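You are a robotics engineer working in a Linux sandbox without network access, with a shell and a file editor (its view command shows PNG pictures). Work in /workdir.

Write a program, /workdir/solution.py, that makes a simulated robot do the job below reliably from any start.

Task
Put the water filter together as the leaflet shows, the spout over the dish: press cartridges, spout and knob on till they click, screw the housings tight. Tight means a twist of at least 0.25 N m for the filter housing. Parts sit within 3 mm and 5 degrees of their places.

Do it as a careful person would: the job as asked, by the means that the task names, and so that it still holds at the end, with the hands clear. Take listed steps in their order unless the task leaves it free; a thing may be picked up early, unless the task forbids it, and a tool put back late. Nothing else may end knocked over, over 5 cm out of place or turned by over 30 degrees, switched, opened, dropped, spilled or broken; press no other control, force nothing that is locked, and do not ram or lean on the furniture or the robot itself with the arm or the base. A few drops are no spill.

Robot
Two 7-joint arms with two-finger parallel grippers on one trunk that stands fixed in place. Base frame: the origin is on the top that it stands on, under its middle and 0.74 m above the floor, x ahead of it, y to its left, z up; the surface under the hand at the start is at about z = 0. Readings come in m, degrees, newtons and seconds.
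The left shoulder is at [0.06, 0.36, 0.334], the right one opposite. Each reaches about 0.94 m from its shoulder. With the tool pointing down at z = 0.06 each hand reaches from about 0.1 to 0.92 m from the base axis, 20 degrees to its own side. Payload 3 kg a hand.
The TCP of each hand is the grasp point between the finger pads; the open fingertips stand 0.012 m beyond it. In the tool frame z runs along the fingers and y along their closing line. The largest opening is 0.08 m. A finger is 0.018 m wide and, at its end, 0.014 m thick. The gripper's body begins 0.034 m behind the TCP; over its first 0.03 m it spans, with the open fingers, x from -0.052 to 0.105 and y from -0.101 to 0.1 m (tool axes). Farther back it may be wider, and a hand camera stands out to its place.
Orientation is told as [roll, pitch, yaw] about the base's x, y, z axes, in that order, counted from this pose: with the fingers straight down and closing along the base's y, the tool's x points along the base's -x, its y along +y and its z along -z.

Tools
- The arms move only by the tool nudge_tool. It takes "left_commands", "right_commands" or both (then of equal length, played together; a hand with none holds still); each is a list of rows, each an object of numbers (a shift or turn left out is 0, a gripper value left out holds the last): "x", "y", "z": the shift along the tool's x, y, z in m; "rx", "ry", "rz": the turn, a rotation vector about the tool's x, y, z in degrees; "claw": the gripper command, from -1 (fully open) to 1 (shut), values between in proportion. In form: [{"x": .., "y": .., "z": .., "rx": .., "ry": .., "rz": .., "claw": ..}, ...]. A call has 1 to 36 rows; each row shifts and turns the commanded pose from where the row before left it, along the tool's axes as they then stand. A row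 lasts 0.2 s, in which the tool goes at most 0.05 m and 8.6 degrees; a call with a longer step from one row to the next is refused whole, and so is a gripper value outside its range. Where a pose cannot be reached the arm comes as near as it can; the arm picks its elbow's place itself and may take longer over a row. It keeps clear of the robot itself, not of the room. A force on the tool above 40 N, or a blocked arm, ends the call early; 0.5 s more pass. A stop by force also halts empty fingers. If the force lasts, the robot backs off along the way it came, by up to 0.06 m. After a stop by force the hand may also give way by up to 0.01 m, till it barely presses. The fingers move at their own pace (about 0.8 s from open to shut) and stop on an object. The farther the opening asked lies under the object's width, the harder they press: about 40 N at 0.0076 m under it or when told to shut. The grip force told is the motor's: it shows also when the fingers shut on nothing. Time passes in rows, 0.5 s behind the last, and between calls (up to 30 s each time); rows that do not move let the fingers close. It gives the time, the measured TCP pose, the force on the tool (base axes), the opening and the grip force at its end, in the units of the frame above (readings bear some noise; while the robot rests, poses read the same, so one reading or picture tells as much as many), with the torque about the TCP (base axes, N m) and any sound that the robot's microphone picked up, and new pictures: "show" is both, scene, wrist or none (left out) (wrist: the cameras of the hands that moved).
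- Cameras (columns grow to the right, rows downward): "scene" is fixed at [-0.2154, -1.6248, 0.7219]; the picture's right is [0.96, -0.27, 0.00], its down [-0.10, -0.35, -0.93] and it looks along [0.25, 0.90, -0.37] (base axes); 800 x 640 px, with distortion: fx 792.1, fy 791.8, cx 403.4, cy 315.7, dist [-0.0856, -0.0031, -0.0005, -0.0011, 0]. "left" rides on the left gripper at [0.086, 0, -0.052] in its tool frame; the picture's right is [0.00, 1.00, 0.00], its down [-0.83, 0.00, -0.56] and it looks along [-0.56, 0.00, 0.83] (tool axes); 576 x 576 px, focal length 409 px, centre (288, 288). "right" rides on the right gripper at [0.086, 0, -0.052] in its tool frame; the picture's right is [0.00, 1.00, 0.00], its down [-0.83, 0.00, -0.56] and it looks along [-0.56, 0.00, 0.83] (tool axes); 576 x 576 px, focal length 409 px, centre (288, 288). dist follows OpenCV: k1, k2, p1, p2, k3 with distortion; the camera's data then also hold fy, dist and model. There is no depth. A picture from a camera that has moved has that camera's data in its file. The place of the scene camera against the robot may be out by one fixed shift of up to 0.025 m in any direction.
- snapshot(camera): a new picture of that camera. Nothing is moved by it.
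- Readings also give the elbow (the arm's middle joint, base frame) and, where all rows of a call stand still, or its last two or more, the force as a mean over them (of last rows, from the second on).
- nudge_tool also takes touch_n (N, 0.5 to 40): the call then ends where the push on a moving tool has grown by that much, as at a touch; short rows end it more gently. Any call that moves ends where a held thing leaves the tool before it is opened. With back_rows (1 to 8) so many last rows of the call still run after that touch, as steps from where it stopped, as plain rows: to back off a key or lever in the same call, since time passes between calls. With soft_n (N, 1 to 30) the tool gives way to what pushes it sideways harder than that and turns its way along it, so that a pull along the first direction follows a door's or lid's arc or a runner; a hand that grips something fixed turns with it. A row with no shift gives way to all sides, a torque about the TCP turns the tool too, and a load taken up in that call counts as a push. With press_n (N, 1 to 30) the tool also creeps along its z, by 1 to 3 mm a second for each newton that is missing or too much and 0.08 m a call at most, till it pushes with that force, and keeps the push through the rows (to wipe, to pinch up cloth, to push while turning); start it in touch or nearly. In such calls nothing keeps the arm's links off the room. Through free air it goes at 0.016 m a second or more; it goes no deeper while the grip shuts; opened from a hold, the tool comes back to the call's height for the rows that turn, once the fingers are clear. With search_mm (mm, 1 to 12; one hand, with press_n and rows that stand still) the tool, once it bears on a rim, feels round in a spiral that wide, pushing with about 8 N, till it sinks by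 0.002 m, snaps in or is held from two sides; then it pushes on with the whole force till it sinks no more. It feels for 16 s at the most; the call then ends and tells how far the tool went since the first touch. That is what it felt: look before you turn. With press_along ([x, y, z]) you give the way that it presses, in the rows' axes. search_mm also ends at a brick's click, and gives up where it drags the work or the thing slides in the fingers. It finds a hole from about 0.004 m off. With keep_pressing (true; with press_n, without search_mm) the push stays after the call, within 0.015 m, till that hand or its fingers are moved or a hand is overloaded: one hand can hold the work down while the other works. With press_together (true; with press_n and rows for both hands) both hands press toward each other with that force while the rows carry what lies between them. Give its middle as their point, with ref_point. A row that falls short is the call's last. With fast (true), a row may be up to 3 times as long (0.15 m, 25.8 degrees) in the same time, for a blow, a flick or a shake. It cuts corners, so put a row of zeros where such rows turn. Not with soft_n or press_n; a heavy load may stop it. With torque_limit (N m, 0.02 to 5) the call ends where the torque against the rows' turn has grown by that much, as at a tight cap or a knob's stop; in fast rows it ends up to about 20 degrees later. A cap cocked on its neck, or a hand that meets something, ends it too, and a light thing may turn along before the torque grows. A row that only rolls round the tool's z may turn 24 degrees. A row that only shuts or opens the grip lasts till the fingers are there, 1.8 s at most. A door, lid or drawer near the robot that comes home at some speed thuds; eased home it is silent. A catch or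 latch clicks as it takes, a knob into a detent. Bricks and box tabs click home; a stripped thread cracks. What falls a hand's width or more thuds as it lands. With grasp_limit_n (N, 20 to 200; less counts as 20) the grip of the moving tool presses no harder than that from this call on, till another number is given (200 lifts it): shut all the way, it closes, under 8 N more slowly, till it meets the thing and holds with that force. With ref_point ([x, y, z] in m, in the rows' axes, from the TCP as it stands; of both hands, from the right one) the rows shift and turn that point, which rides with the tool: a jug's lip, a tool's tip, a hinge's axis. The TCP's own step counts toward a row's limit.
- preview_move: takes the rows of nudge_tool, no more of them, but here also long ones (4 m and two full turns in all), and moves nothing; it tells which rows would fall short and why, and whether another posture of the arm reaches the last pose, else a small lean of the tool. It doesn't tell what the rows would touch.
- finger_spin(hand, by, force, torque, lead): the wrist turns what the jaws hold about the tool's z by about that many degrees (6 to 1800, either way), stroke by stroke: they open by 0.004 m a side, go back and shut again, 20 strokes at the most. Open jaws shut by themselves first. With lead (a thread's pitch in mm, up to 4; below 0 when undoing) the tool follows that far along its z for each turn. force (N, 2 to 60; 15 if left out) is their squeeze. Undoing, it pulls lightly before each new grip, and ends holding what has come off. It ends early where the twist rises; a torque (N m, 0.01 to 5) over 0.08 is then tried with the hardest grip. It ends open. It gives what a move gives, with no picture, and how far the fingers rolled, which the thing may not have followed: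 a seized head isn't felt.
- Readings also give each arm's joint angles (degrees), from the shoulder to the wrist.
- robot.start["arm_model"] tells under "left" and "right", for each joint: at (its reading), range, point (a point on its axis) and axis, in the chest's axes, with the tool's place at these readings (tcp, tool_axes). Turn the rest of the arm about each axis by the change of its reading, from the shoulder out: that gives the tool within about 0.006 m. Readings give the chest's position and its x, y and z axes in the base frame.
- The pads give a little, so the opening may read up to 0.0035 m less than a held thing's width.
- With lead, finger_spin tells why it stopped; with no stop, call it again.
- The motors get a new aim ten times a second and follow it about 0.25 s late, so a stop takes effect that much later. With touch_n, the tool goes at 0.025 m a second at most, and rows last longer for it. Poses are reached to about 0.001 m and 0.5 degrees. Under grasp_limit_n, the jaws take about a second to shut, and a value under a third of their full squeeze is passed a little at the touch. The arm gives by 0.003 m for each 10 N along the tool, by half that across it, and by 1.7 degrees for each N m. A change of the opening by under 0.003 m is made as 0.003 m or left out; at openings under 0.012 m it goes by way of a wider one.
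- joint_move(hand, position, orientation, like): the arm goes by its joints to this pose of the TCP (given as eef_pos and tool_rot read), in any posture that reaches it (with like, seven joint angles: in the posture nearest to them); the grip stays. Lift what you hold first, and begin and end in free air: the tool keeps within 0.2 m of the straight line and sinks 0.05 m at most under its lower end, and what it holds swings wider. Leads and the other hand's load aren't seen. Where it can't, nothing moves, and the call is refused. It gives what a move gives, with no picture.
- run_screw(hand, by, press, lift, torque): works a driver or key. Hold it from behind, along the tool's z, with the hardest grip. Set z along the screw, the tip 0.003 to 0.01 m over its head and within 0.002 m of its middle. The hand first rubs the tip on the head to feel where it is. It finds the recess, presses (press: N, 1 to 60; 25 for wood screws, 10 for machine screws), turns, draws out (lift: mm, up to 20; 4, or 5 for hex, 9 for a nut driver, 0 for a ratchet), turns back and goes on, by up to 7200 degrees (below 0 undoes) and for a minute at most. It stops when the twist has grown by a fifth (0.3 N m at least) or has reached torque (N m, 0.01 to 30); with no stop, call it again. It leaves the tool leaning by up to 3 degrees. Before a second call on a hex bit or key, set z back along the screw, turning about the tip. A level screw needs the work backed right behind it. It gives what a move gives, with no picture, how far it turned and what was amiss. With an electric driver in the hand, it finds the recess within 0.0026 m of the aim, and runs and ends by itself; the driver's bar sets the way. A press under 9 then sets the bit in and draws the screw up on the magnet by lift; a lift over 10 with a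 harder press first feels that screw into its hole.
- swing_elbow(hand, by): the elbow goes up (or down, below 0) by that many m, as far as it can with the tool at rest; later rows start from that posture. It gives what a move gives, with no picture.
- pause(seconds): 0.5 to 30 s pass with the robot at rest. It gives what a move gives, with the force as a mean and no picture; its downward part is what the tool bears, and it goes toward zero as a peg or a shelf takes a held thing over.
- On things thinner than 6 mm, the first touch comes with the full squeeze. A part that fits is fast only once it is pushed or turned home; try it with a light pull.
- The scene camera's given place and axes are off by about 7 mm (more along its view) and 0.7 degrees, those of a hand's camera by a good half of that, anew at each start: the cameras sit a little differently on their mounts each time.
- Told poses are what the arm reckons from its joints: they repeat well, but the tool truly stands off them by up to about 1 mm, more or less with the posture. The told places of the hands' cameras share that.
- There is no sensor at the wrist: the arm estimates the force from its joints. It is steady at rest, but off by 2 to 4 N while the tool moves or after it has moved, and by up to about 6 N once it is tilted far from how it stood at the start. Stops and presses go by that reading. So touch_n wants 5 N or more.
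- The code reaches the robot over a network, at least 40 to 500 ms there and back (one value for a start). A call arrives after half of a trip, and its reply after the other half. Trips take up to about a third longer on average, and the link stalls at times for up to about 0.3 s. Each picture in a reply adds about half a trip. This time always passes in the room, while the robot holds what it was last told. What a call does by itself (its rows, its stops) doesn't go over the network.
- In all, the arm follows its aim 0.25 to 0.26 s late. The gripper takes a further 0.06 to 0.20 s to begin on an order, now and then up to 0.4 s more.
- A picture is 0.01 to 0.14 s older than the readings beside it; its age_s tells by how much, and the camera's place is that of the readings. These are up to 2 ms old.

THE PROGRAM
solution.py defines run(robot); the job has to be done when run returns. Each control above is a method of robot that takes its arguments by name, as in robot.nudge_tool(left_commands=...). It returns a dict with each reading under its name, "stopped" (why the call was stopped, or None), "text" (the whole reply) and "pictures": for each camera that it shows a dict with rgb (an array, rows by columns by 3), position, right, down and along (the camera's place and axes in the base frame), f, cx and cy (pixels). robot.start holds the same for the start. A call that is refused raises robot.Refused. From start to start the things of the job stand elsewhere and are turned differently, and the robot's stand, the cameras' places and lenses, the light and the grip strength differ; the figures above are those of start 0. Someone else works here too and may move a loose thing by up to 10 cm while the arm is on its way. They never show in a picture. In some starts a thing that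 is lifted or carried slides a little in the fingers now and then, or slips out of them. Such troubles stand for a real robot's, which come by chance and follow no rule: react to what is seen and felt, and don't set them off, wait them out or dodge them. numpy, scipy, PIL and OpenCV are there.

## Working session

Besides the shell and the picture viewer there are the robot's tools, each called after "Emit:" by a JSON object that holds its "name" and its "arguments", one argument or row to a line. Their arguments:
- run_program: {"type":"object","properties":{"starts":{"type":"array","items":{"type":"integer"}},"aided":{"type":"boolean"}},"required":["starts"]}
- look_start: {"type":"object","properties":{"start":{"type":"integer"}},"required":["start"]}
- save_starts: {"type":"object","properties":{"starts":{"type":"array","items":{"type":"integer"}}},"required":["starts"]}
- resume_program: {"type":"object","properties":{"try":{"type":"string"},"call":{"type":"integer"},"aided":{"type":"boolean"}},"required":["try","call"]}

Start 0 reads:
clock: 0.0
left_eef_pos: [0.5695, 0.1279, 0.3274]
left_tool_rot: [0.0, 0.0, 0.0]
left_force: [0.0, 0.0, 0.0]
left_wrist_torque: [0.0, 0.0, 0.0]
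left_width: 0.08
left_grasp_force: 0.1
left_joint angles: [19.8, 2.4, 4.8, 116.3, -0.2, 61.3, 24.7]
left_elbow: [0.147, 0.3211, 0.6461]
right_eef_pos: [0.4879, -0.3593, 0.2583]
right_tool_rot: [0.0, 0.1, 0.1]
right_force: [0.0, 0.0, 0.0]
right_wrist_torque: [0.0, 0.0, 0.0]
right_width: 0.08
right_grasp_force: 0.0
right_joint angles: [-1.1, -14.8, 1.2, 146.7, 0.4, 48.1, -0.3]
right_elbow: [0.0587, -0.3582, 0.661]
chest position: [-0.0001, 0.0001, 0.3339]
chest axes: [[1.0, 0.0004, 0.0], [-0.0004, 1.0, 0.0], [0.0, 0.0, 1.0]]
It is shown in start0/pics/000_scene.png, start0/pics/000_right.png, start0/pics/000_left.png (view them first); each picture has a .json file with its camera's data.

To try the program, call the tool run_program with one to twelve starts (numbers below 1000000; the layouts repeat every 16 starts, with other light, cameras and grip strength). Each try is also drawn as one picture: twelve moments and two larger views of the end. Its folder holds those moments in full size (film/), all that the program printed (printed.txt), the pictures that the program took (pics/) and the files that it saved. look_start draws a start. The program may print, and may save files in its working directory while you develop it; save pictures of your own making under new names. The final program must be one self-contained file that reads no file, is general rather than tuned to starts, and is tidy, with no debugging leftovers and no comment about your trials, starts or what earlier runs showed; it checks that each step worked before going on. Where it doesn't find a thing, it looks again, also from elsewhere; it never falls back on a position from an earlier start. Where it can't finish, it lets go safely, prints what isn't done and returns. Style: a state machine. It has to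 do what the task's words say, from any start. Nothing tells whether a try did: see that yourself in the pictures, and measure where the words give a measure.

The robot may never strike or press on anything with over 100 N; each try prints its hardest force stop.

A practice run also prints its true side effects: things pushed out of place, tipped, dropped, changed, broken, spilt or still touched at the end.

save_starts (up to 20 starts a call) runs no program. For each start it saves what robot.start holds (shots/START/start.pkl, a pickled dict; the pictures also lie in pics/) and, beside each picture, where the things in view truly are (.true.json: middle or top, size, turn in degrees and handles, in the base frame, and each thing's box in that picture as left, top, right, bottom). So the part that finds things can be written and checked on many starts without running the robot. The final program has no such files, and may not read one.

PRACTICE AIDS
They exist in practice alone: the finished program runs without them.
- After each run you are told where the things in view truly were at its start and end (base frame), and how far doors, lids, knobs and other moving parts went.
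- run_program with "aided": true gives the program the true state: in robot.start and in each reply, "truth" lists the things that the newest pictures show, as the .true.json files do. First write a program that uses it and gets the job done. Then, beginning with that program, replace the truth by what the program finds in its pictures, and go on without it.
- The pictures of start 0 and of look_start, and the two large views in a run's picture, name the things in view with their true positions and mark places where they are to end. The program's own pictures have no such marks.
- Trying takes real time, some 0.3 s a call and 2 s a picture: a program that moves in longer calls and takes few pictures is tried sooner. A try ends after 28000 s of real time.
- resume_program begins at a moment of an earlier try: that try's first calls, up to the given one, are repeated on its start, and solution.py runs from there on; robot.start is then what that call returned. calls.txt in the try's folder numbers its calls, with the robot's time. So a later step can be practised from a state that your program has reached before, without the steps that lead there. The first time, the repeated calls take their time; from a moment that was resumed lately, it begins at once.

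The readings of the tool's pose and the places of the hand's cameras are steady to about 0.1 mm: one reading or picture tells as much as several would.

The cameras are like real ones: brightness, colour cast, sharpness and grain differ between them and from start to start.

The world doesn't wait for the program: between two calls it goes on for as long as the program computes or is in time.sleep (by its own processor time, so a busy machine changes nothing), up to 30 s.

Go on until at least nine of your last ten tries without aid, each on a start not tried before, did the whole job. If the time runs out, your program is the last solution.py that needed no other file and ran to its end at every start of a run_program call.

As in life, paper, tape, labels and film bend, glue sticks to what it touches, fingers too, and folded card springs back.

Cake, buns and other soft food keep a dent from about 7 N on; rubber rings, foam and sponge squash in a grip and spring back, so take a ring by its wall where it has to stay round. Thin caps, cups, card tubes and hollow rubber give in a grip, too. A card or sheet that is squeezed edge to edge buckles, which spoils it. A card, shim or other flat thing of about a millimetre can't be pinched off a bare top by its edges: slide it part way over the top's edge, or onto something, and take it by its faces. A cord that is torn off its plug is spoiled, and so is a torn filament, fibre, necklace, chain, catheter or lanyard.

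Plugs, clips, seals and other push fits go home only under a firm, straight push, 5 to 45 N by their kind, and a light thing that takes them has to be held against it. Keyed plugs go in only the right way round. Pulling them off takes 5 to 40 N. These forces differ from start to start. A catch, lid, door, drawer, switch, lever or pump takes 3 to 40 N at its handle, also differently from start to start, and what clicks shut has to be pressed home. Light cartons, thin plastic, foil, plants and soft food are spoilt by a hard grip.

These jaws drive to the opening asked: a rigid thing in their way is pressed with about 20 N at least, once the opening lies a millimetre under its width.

```bash
cd /workdir; ls -laR . | head -50; for f in start0/pics/*.json; do echo $f; cat $f; echo; done; nproc; free -g; python3 -c "import cv2, scipy, numpy, sys; print(cv2.__version__, scipy.__version__, numpy.__version__, sys.version)"
```

```text
.:
total 16
drwxr-xr-x  4 agent agent 4096 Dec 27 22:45 .
drwxr-xr-x 22 root  root  4096 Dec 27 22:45 ..
drwxr-xr-x  2 agent agent 4096 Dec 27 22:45 pics
drwxr-xr-x  3 agent agent 4096 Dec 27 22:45 start0

./pics:
total 8
drwxr-xr-x 2 agent agent 4096 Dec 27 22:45 .
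drwxr-xr-x 4 agent agent 4096 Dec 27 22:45 ..

./start0:
total 12
drwxr-xr-x 3 agent agent 4096 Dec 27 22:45 .
drwxr-xr-x 4 agent agent 4096 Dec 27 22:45 ..
drwxr-xr-x 2 agent agent 4096 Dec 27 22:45 pics

./start0/pics:
total 1440
drwxr-xr-x 2 agent agent   4096 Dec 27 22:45 .
drwxr-xr-x 3 agent agent   4096 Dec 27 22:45 ..
-rw-r--r-- 1 agent agent    196 Jan  1  1970 000_left.json
-rw-r--r-- 1 agent agent 380077 Jan  1  1970 000_left.png
-rw-r--r-- 1 agent agent    194 Jan  1  1970 000_right.json
-rw-r--r-- 1 agent agent 370118 Jan  1  1970 000_right.png
-rw-r--r-- 1 agent agent    277 Jan  1  1970 000_scene.json
-rw-r--r-- 1 agent agent 698907 Jan  1  1970 000_scene.png
start0/pics/000_left.json
{"position": [0.4834, 0.1276, 0.3785], "right": [-0.0001, 1.0, 0.0004], "down": [0.8264, -0.0001, 0.5631], "along": [0.5631, 0.0005, -0.8264], "f": 409.3, "cx": 288.0, "cy": 288.0, "age_s": 0.127}
start0/pics/000_right.json
{"position": [0.4016, -0.3593, 0.3107], "right": [-0.0009, 1.0, 0.0002], "down": [0.827, 0.0006, 0.5622], "along": [0.5622, 0.0007, -0.827], "f": 409.3, "cx": 288.0, "cy": 288.0, "age_s": 0.113}
start0/pics/000_scene.json
{"position": [-0.2154, -1.6248, 0.7219], "right": [0.9619, -0.2735, 0.0], "down": [-0.1, -0.3519, -0.9307], "along": [0.2545, 0.8952, -0.3658], "f": 792.1, "cx": 403.4, "cy": 315.7, "fy": 791.8, "dist": [-0.0856, -0.0031, -0.0005, -0.0011, 0], "model": "radial", "age_s": 0.14}
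2
               total        used        free      shared  buff/cache   available
Mem:               3           0           3           0           0           3
Swap:              0           0           0
4.12.0 1.16.1 2.3.5 3.13.15 (main, Aug  5 2026, 12:25:43) [GCC 15.3.0]
```

View /workdir/start0/pics/000_scene.png

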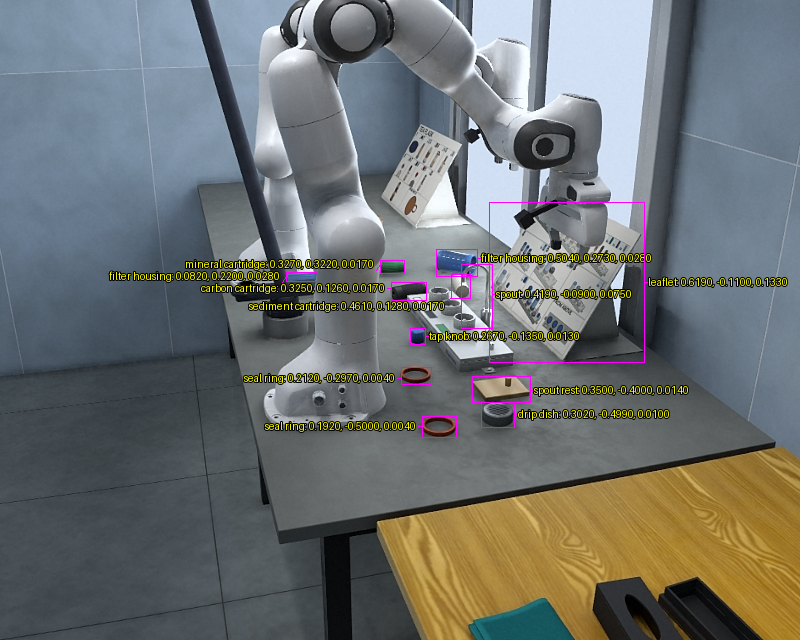

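View /workdir/start0/pics/000_right.png

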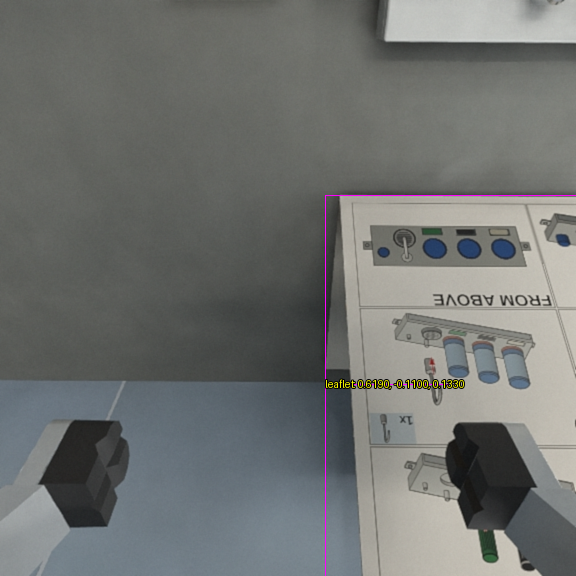

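View /workdir/start0/pics/000_left.png

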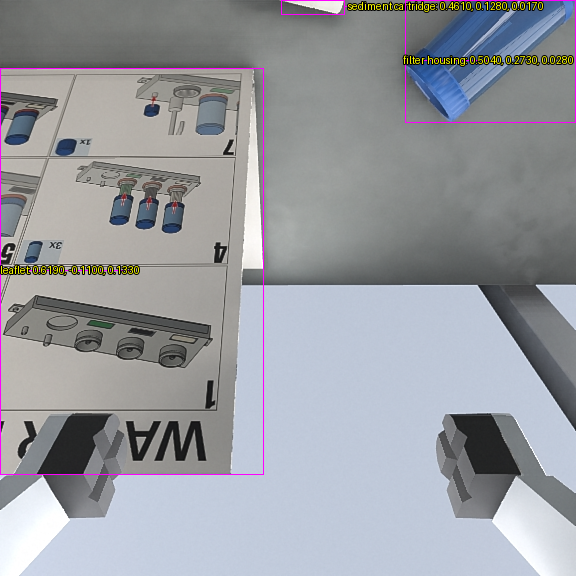

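Emit:
{"name": "save_starts", "arguments": {
  "starts": [0,1,2,3,4,5,6,7,8,9,10,11,12,13,14,15]
}}

```text
shots/0: start.pkl, pics/000_scene.true.json, pics/000_right.true.json, pics/000_left.true.json
shots/1: start.pkl, pics/000_scene.true.json, pics/000_right.true.json, pics/000_left.true.json
shots/2: start.pkl, pics/000_scene.true.json, pics/000_right.true.json, pics/000_left.true.json
shots/3: start.pkl, pics/000_scene.true.json, pics/000_right.true.json, pics/000_left.true.json
shots/4: start.pkl, pics/000_scene.true.json, pics/000_right.true.json, pics/000_left.true.json
shots/5: start.pkl, pics/000_scene.true.json, pics/000_right.true.json, pics/000_left.true.json
shots/6: start.pkl, pics/000_scene.true.json, pics/000_right.true.json, pics/000_left.true.json
shots/7: start.pkl, pics/000_scene.true.json, pics/000_right.true.json, pics/000_left.true.json
shots/8: start.pkl, pics/000_scene.true.json, pics/000_right.true.json, pics/000_left.true.json
shots/9: start.pkl, pics/000_scene.true.json, pics/000_right.true.json, pics/000_left.true.json
shots/10: start.pkl, pics/000_scene.true.json, pics/000_right.true.json, pics/000_left.true.json
shots/11: start.pkl, pics/000_scene.true.json, pics/000_right.true.json, pics/000_left.true.json
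shots/12: start.pkl, pics/000_scene.true.json, pics/000_right.true.json, pics/000_left.true.json
shots/13: start.pkl, pics/000_scene.true.json, pics/000_right.true.json, pics/000_left.true.json
shots/14: start.pkl, pics/000_scene.true.json, pics/000_right.true.json, pics/000_left.true.json
shots/15: start.pkl, pics/000_scene.true.json, pics/000_right.true.json, pics/000_left.true.json
```

Emit:
{"name": "look_start", "arguments": {
  "start": 1
}}

```text
clock: 0.0
left_eef_pos: [0.444, 0.2978, 0.3535]
left_tool_rot: [0.0, 0.0, 0.0]
left_force: [0.0, 0.0, 0.0]
left_wrist_torque: [0.0, 0.0, 0.0]
left_width: 0.0799
left_grasp_force: 0.1
left_joint angles: [6.8, -29.1, 2.2, 144.4, 1.2, 64.7, 8.2]
left_elbow: [-0.0218, 0.3671, 0.6501]
right_eef_pos: [0.5447, -0.1018, 0.3636]
right_tool_rot: [0.0, 0.0, 0.0]
right_force: [0.0, 0.0, 0.0]
right_wrist_torque: [0.0, 0.0, 0.0]
right_width: 0.0799
right_grasp_force: 0.1
right_joint angles: [22.9, -1.0, 5.1, 115.0, 0.1, 66.0, 28.0]
right_elbow: [0.1281, -0.324, 0.6511]
chest position: [-0.0001, 0.0, 0.3339]
chest axes: [[1.0, 0.0, 0.0], [0.0, 1.0, 0.0], [0.0, 0.0, 1.0]]
pictures: runs/002_start1/pics/000_scene.png, runs/002_start1/pics/000_right.png, runs/002_start1/pics/000_left.png
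```

```bash
cd /workdir; ls -R shots/0 runs; for f in shots/0/pics/*.true.json; do echo $f; cat $f; echo; done; python3 -c "
import pickle
d=pickle.load(open('shots/0/start.pkl','rb'))
for k,v in d.items():
    if k=='pictures':
        for c,p in v.items(): print(c,{a:(b if a!='rgb' else b.shape) for a,b in p.items()})
    else: print(k, repr(v))
"
```

```text
runs:
002_start1

runs/002_start1:
pics

runs/002_start1/pics:
000_left.json
000_left.png
000_right.json
000_right.png
000_scene.json
000_scene.png

shots/0:
pics
start.pkl

shots/0/pics:
000_left.json
000_left.png
000_left.true.json
000_right.json
000_right.png
000_right.true.json
000_scene.json
000_scene.png
000_scene.true.json
shots/0/pics/000_left.true.json
{"time_s": 0.0, "things": [{"name": "seal ring", "centre": [0.192, -0.5, 0.004], "size": [0.059, 0.059, 0.008], "yaw": -36.0, "tilt": 0, "foot_top_z": [0.0, 0.008]}, {"name": "seal ring", "centre": [0.212, -0.297, 0.004], "size": [0.059, 0.059, 0.008], "yaw": -8.0, "tilt": 0, "foot_top_z": [0.0, 0.008]}, {"name": "drip dish", "centre": [0.302, -0.499, 0.01], "size": [0.056, 0.056, 0.02], "yaw": -41.0, "tilt": 0, "foot_top_z": [0.0, 0.02]}, {"name": "sediment cartridge", "centre": [0.461, 0.128, 0.017], "size": [0.034, 0.034, 0.085], "yaw": -101.0, "tilt": 90, "foot_top_z": [0.0, 0.034], "box": [281, 0, 344, 14]}, {"name": "filter housing", "centre": [0.082, 0.22, 0.028], "size": [0.056, 0.056, 0.098], "yaw": -9.0, "tilt": 90, "foot_top_z": [0.0, 0.056]}, {"name": "carbon cartridge", "centre": [0.325, 0.126, 0.017], "size": [0.034, 0.034, 0.085], "yaw": 12.0, "tilt": 90, "foot_top_z": [0.0, 0.034]}, {"name": "mineral cartridge", "centre": [0.327, 0.322, 0.017], "size": [0.034, 0.034, 0.085], "yaw": 171.0, "tilt": 90, "foot_top_z": [0.0, 0.034]}, {"name": "filter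 housing", "centre": [0.504, 0.273, 0.028], "size": [0.056, 0.056, 0.098], "yaw": -45.0, "tilt": 90, "foot_top_z": [0.0, 0.056], "box": [405, 0, 575, 122]}, {"name": "spout", "centre": [0.419, -0.09, 0.075], "size": [0.026, 0.073, 0.15], "yaw": -102.0, "tilt": 0, "foot_top_z": [0.0, 0.15]}, {"name": "tap knob", "centre": [0.267, -0.135, 0.013], "size": [0.029, 0.029, 0.026], "yaw": 117.0, "tilt": 0, "foot_top_z": [0.0, 0.026]}, {"name": "spout rest", "centre": [0.35, -0.4, 0.014], "size": [0.07, 0.09, 0.028], "yaw": -90.0, "tilt": 0, "foot_top_z": [0.0, 0.028]}, {"name": "leaflet", "centre": [0.619, -0.11, 0.133], "size": [0.42, 0.193, 0.265], "yaw": -90.0, "tilt": 0, "foot_top_z": [0.0, 0.265], "box": [0, 68, 263, 474]}]}
shots/0/pics/000_right.true.json
{"time_s": 0.0, "things": [{"name": "seal ring", "centre": [0.192, -0.5, 0.004], "size": [0.059, 0.059, 0.008], "yaw": -36.0, "tilt": 0, "foot_top_z": [0.0, 0.008]}, {"name": "seal ring", "centre": [0.212, -0.297, 0.004], "size": [0.059, 0.059, 0.008], "yaw": -8.0, "tilt": 0, "foot_top_z": [0.0, 0.008]}, {"name": "drip dish", "centre": [0.302, -0.499, 0.01], "size": [0.056, 0.056, 0.02], "yaw": -41.0, "tilt": 0, "foot_top_z": [0.0, 0.02]}, {"name": "sediment cartridge", "centre": [0.461, 0.128, 0.017], "size": [0.034, 0.034, 0.085], "yaw": -101.0, "tilt": 90, "foot_top_z": [0.0, 0.034]}, {"name": "filter housing", "centre": [0.082, 0.22, 0.028], "size": [0.056, 0.056, 0.098], "yaw": -9.0, "tilt": 90, "foot_top_z": [0.0, 0.056]}, {"name": "carbon cartridge", "centre": [0.325, 0.126, 0.017], "size": [0.034, 0.034, 0.085], "yaw": 12.0, "tilt": 90, "foot_top_z": [0.0, 0.034]}, {"name": "mineral cartridge", "centre": [0.327, 0.322, 0.017], "size": [0.034, 0.034, 0.085], "yaw": 171.0, "tilt": 90, "foot_top_z": [0.0, 0.034]},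 {"name": "filter housing", "centre": [0.504, 0.273, 0.028], "size": [0.056, 0.056, 0.098], "yaw": -45.0, "tilt": 90, "foot_top_z": [0.0, 0.056]}, {"name": "spout", "centre": [0.419, -0.09, 0.075], "size": [0.026, 0.073, 0.15], "yaw": -102.0, "tilt": 0, "foot_top_z": [0.0, 0.15]}, {"name": "tap knob", "centre": [0.267, -0.135, 0.013], "size": [0.029, 0.029, 0.026], "yaw": 117.0, "tilt": 0, "foot_top_z": [0.0, 0.026]}, {"name": "spout rest", "centre": [0.35, -0.4, 0.014], "size": [0.07, 0.09, 0.028], "yaw": -90.0, "tilt": 0, "foot_top_z": [0.0, 0.028]}, {"name": "leaflet", "centre": [0.619, -0.11, 0.133], "size": [0.42, 0.193, 0.265], "yaw": -90.0, "tilt": 0, "foot_top_z": [0.0, 0.265], "box": [325, 195, 576, 576]}]}
shots/0/pics/000_scene.true.json
{"time_s": 0.0, "things": [{"name": "seal ring", "centre": [0.192, -0.5, 0.004], "size": [0.059, 0.059, 0.008], "yaw": -36.0, "tilt": 0, "foot_top_z": [0.0, 0.008], "box": [422, 416, 456, 437]}, {"name": "seal ring", "centre": [0.212, -0.297, 0.004], "size": [0.059, 0.059, 0.008], "yaw": -8.0, "tilt": 0, "foot_top_z": [0.0, 0.008], "box": [401, 367, 431, 384]}, {"name": "drip dish", "centre": [0.302, -0.499, 0.01], "size": [0.056, 0.056, 0.02], "yaw": -41.0, "tilt": 0, "foot_top_z": [0.0, 0.02], "box": [481, 402, 514, 427]}, {"name": "sediment cartridge", "centre": [0.461, 0.128, 0.017], "size": [0.034, 0.034, 0.085], "yaw": -101.0, "tilt": 90, "foot_top_z": [0.0, 0.034], "box": [451, 274, 470, 298]}, {"name": "filter housing", "centre": [0.082, 0.22, 0.028], "size": [0.056, 0.056, 0.098], "yaw": -9.0, "tilt": 90, "foot_top_z": [0.0, 0.056], "box": [286, 272, 317, 281]}, {"name": "carbon cartridge", "centre": [0.325, 0.126, 0.017], "size": [0.034, 0.034, 0.085], "yaw": 12.0, "tilt": 90, "foot_top_z": [0.0, 0.034], "box": [391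, 282, 426, 300]}, {"name": "mineral cartridge", "centre": [0.327, 0.322, 0.017], "size": [0.034, 0.034, 0.085], "yaw": 171.0, "tilt": 90, "foot_top_z": [0.0, 0.034], "box": [380, 260, 404, 273]}, {"name": "filter housing", "centre": [0.504, 0.273, 0.028], "size": [0.056, 0.056, 0.098], "yaw": -45.0, "tilt": 90, "foot_top_z": [0.0, 0.056], "box": [436, 249, 477, 276]}, {"name": "spout", "centre": [0.419, -0.09, 0.075], "size": [0.026, 0.073, 0.15], "yaw": -102.0, "tilt": 0, "foot_top_z": [0.0, 0.15], "box": [461, 264, 492, 328]}, {"name": "tap knob", "centre": [0.267, -0.135, 0.013], "size": [0.029, 0.029, 0.026], "yaw": 117.0, "tilt": 0, "foot_top_z": [0.0, 0.026], "box": [410, 328, 425, 344]}, {"name": "spout rest", "centre": [0.35, -0.4, 0.014], "size": [0.07, 0.09, 0.028], "yaw": -90.0, "tilt": 0, "foot_top_z": [0.0, 0.028], "box": [472, 376, 530, 402]}, {"name": "leaflet", "centre": [0.619, -0.11, 0.133], "size": [0.42, 0.193, 0.265], "yaw": -90.0, "tilt": 0, "foot_top_z": [0.0, 0.265], "box": [489, 202, 644, 362]}]}
stopped None
text 'clock: 0.0\nleft_eef_pos: [0.5695, 0.1279, 0.3274]\nleft_tool_rot: [0.0, 0.0, 0.0]\nleft_force: [0.0, 0.0, 0.0]\nleft_wrist_torque: [0.0, 0.0, 0.0]\nleft_width: 0.08\nleft_grasp_force: 0.1\nleft_joint angles: [19.8, 2.4, 4.8, 116.3, -0.2, 61.3, 24.7]\nleft_elbow: [0.147, 0.3211, 0.6461]\nright_eef_pos: [0.4879, -0.3593, 0.2583]\nright_tool_rot: [0.0, 0.1, 0.1]\nright_force: [0.0, 0.0, 0.0]\nright_wrist_torque: [0.0, 0.0, 0.0]\nright_width: 0.08\nright_grasp_force: 0.0\nright_joint angles: [-1.1, -14.8, 1.2, 146.7, 0.4, 48.1, -0.3]\nright_elbow: [0.0587, -0.3582, 0.661]\nchest position: [-0.0001, 0.0001, 0.3339]\nchest axes: [[1.0, 0.0004, 0.0], [-0.0004, 1.0, 0.0], [0.0, 0.0, 1.0]]'
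clock 0.0
left_eef_pos [0.5695, 0.1279, 0.3274]
left_tool_rot [0.0, 0.0, 0.0]
left_force [0.0, 0.0, 0.0]
left_wrist_torque [0.0, 0.0, 0.0]
left_width 0.08
left_grasp_force 0.1
left_joint angles [19.8, 2.4, 4.8, 116.3, -0.2, 61.3, 24.7]
left_elbow [0.147, 0.3211, 0.6461]
right_eef_pos [0.4879, -0.3593, 0.2583]
right_tool_rot [0.0, 0.1, 0.1]
right_force [0.0, 0.0, 0.0]
right_wrist_torque [0.0, 0.0, 0.0]
right_width 0.08
right_grasp_force 0.0
right_joint angles [-1.1, -14.8, 1.2, 146.7, 0.4, 48.1, -0.3]
right_elbow [0.0587, -0.3582, 0.661]
chest position [-0.0001, 0.0001, 0.3339]
chest axes [[1.0, 0.0004, 0.0], [-0.0004, 1.0, 0.0], [0.0, 0.0, 1.0]]
scene {'position': array([-0.2154, -1.6248,  0.7219]), 'right': array([ 0.9619, -0.2735,  0.    ]), 'down': array([-0.1   , -0.3519, -0.9307]), 'along': array([ 0.2545,  0.8952, -0.3658]), 'f': 792.1, 'cx': 403.4, 'cy': 315.7, 'fy': 791.8, 'dist': array([-0.0856, -0.0031, -0.0005, -0.0011,  0.    ]), 'model': 'radial', 'age_s': 0.14, 'rgb': (640, 800, 3)}
right {'position': array([ 0.4016, -0.3593,  0.3107]), 'right': array([-9.e-04,  1.e+00,  2.e-04]), 'down': array([8.270e-01, 6.000e-04, 5.622e-01]), 'along': array([ 5.622e-01,  7.000e-04, -8.270e-01]), 'f': 409.3, 'cx': 288.0, 'cy': 288.0, 'age_s': 0.113, 'rgb': (576, 576, 3)}
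left {'position': array([0.4834, 0.1276, 0.3785]), 'right': array([-1.e-04,  1.e+00,  4.e-04]), 'down': array([ 8.264e-01, -1.000e-04,  5.631e-01]), 'along': array([ 5.631e-01,  5.000e-04, -8.264e-01]), 'f': 409.3, 'cx': 288.0, 'cy': 288.0, 'age_s': 0.127, 'rgb': (576, 576, 3)}
arm_model {'left': {'at': [19.79, 2.41, 4.78, 116.28, -0.25, 61.32, 24.69], 'range': [[-164.0, 164.0], [-99.0, 99.0], [-164.0, 164.0], [6.0, 174.0], [-164.0, 164.0], [-33.0, 179.0], [-209.0, 119.0]], 'point': [[0.06, 0.36, 0.0], [0.06, 0.36, 0.0], [0.0725, 0.3555, 0.3158], [0.1475, 0.3212, 0.3123], [0.4897, 0.1643, 0.2004], [0.4897, 0.1643, 0.2004], [0.5697, 0.1276, 0.0934]], 'axis': [[0.0, 0.0, -1.0], [0.3386, 0.9409, 0.0], [-0.0396, 0.0142, -0.9991], [0.4158, 0.9094, -0.0035], [-0.7972, 0.3663, 0.4799], [0.4177, 0.9086, 0.0003], [-0.0001, -0.0003, 1.0]], 'slides': [False, False, False, False, False, False, False], 'tcp': [0.5697, 0.1276, -0.0066], 'tool_axes': [[-1.0, 0.0, -0.0001], [0.0, 1.0, 0.0003], [0.0001, 0.0003, -1.0]]}, 'right': {'at': [-1.11, -14.76, 1.18, 146.7, 0.39, 48.14, -0.26], 'range': [[-164.0, 164.0], [-99.0, 99.0], [-164.0, 164.0], [6.0, 174.0], [-164.0, 164.0], [-33.0, 179.0], [-209.0, 119.0]], 'point': [[0.06, -0.36, 0.0], [0.06, -0.36, 0.0], [-0.0205, -0.3584, 0.3056], [0.0593, -0.3583, 0.3266], [0.4, -0.3591, 0.1313], [0.4, -0.3591, 0.1313], [0.4879, -0.3594, 0.0242]], 'axis': [[0.0, 0.0, 1.0], [0.0193, 0.9998, 0.0], [-0.2548, 0.0049, 0.967], [-0.0007, 1.0, -0.0053], [0.7438, -0.003, -0.6684], [0.0039, 1.0, -0.0001], [-0.0014, -0.0001, -1.0]], 'slides': [False, False, False, False, False, False, False], 'tcp': [0.4877, -0.3594, -0.0758], 'tool_axes': [[-1.0, -0.0007, 0.0014], [-0.0007, 1.0, -0.0001], [-0.0014, -0.0001, -1.0]]}}
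```

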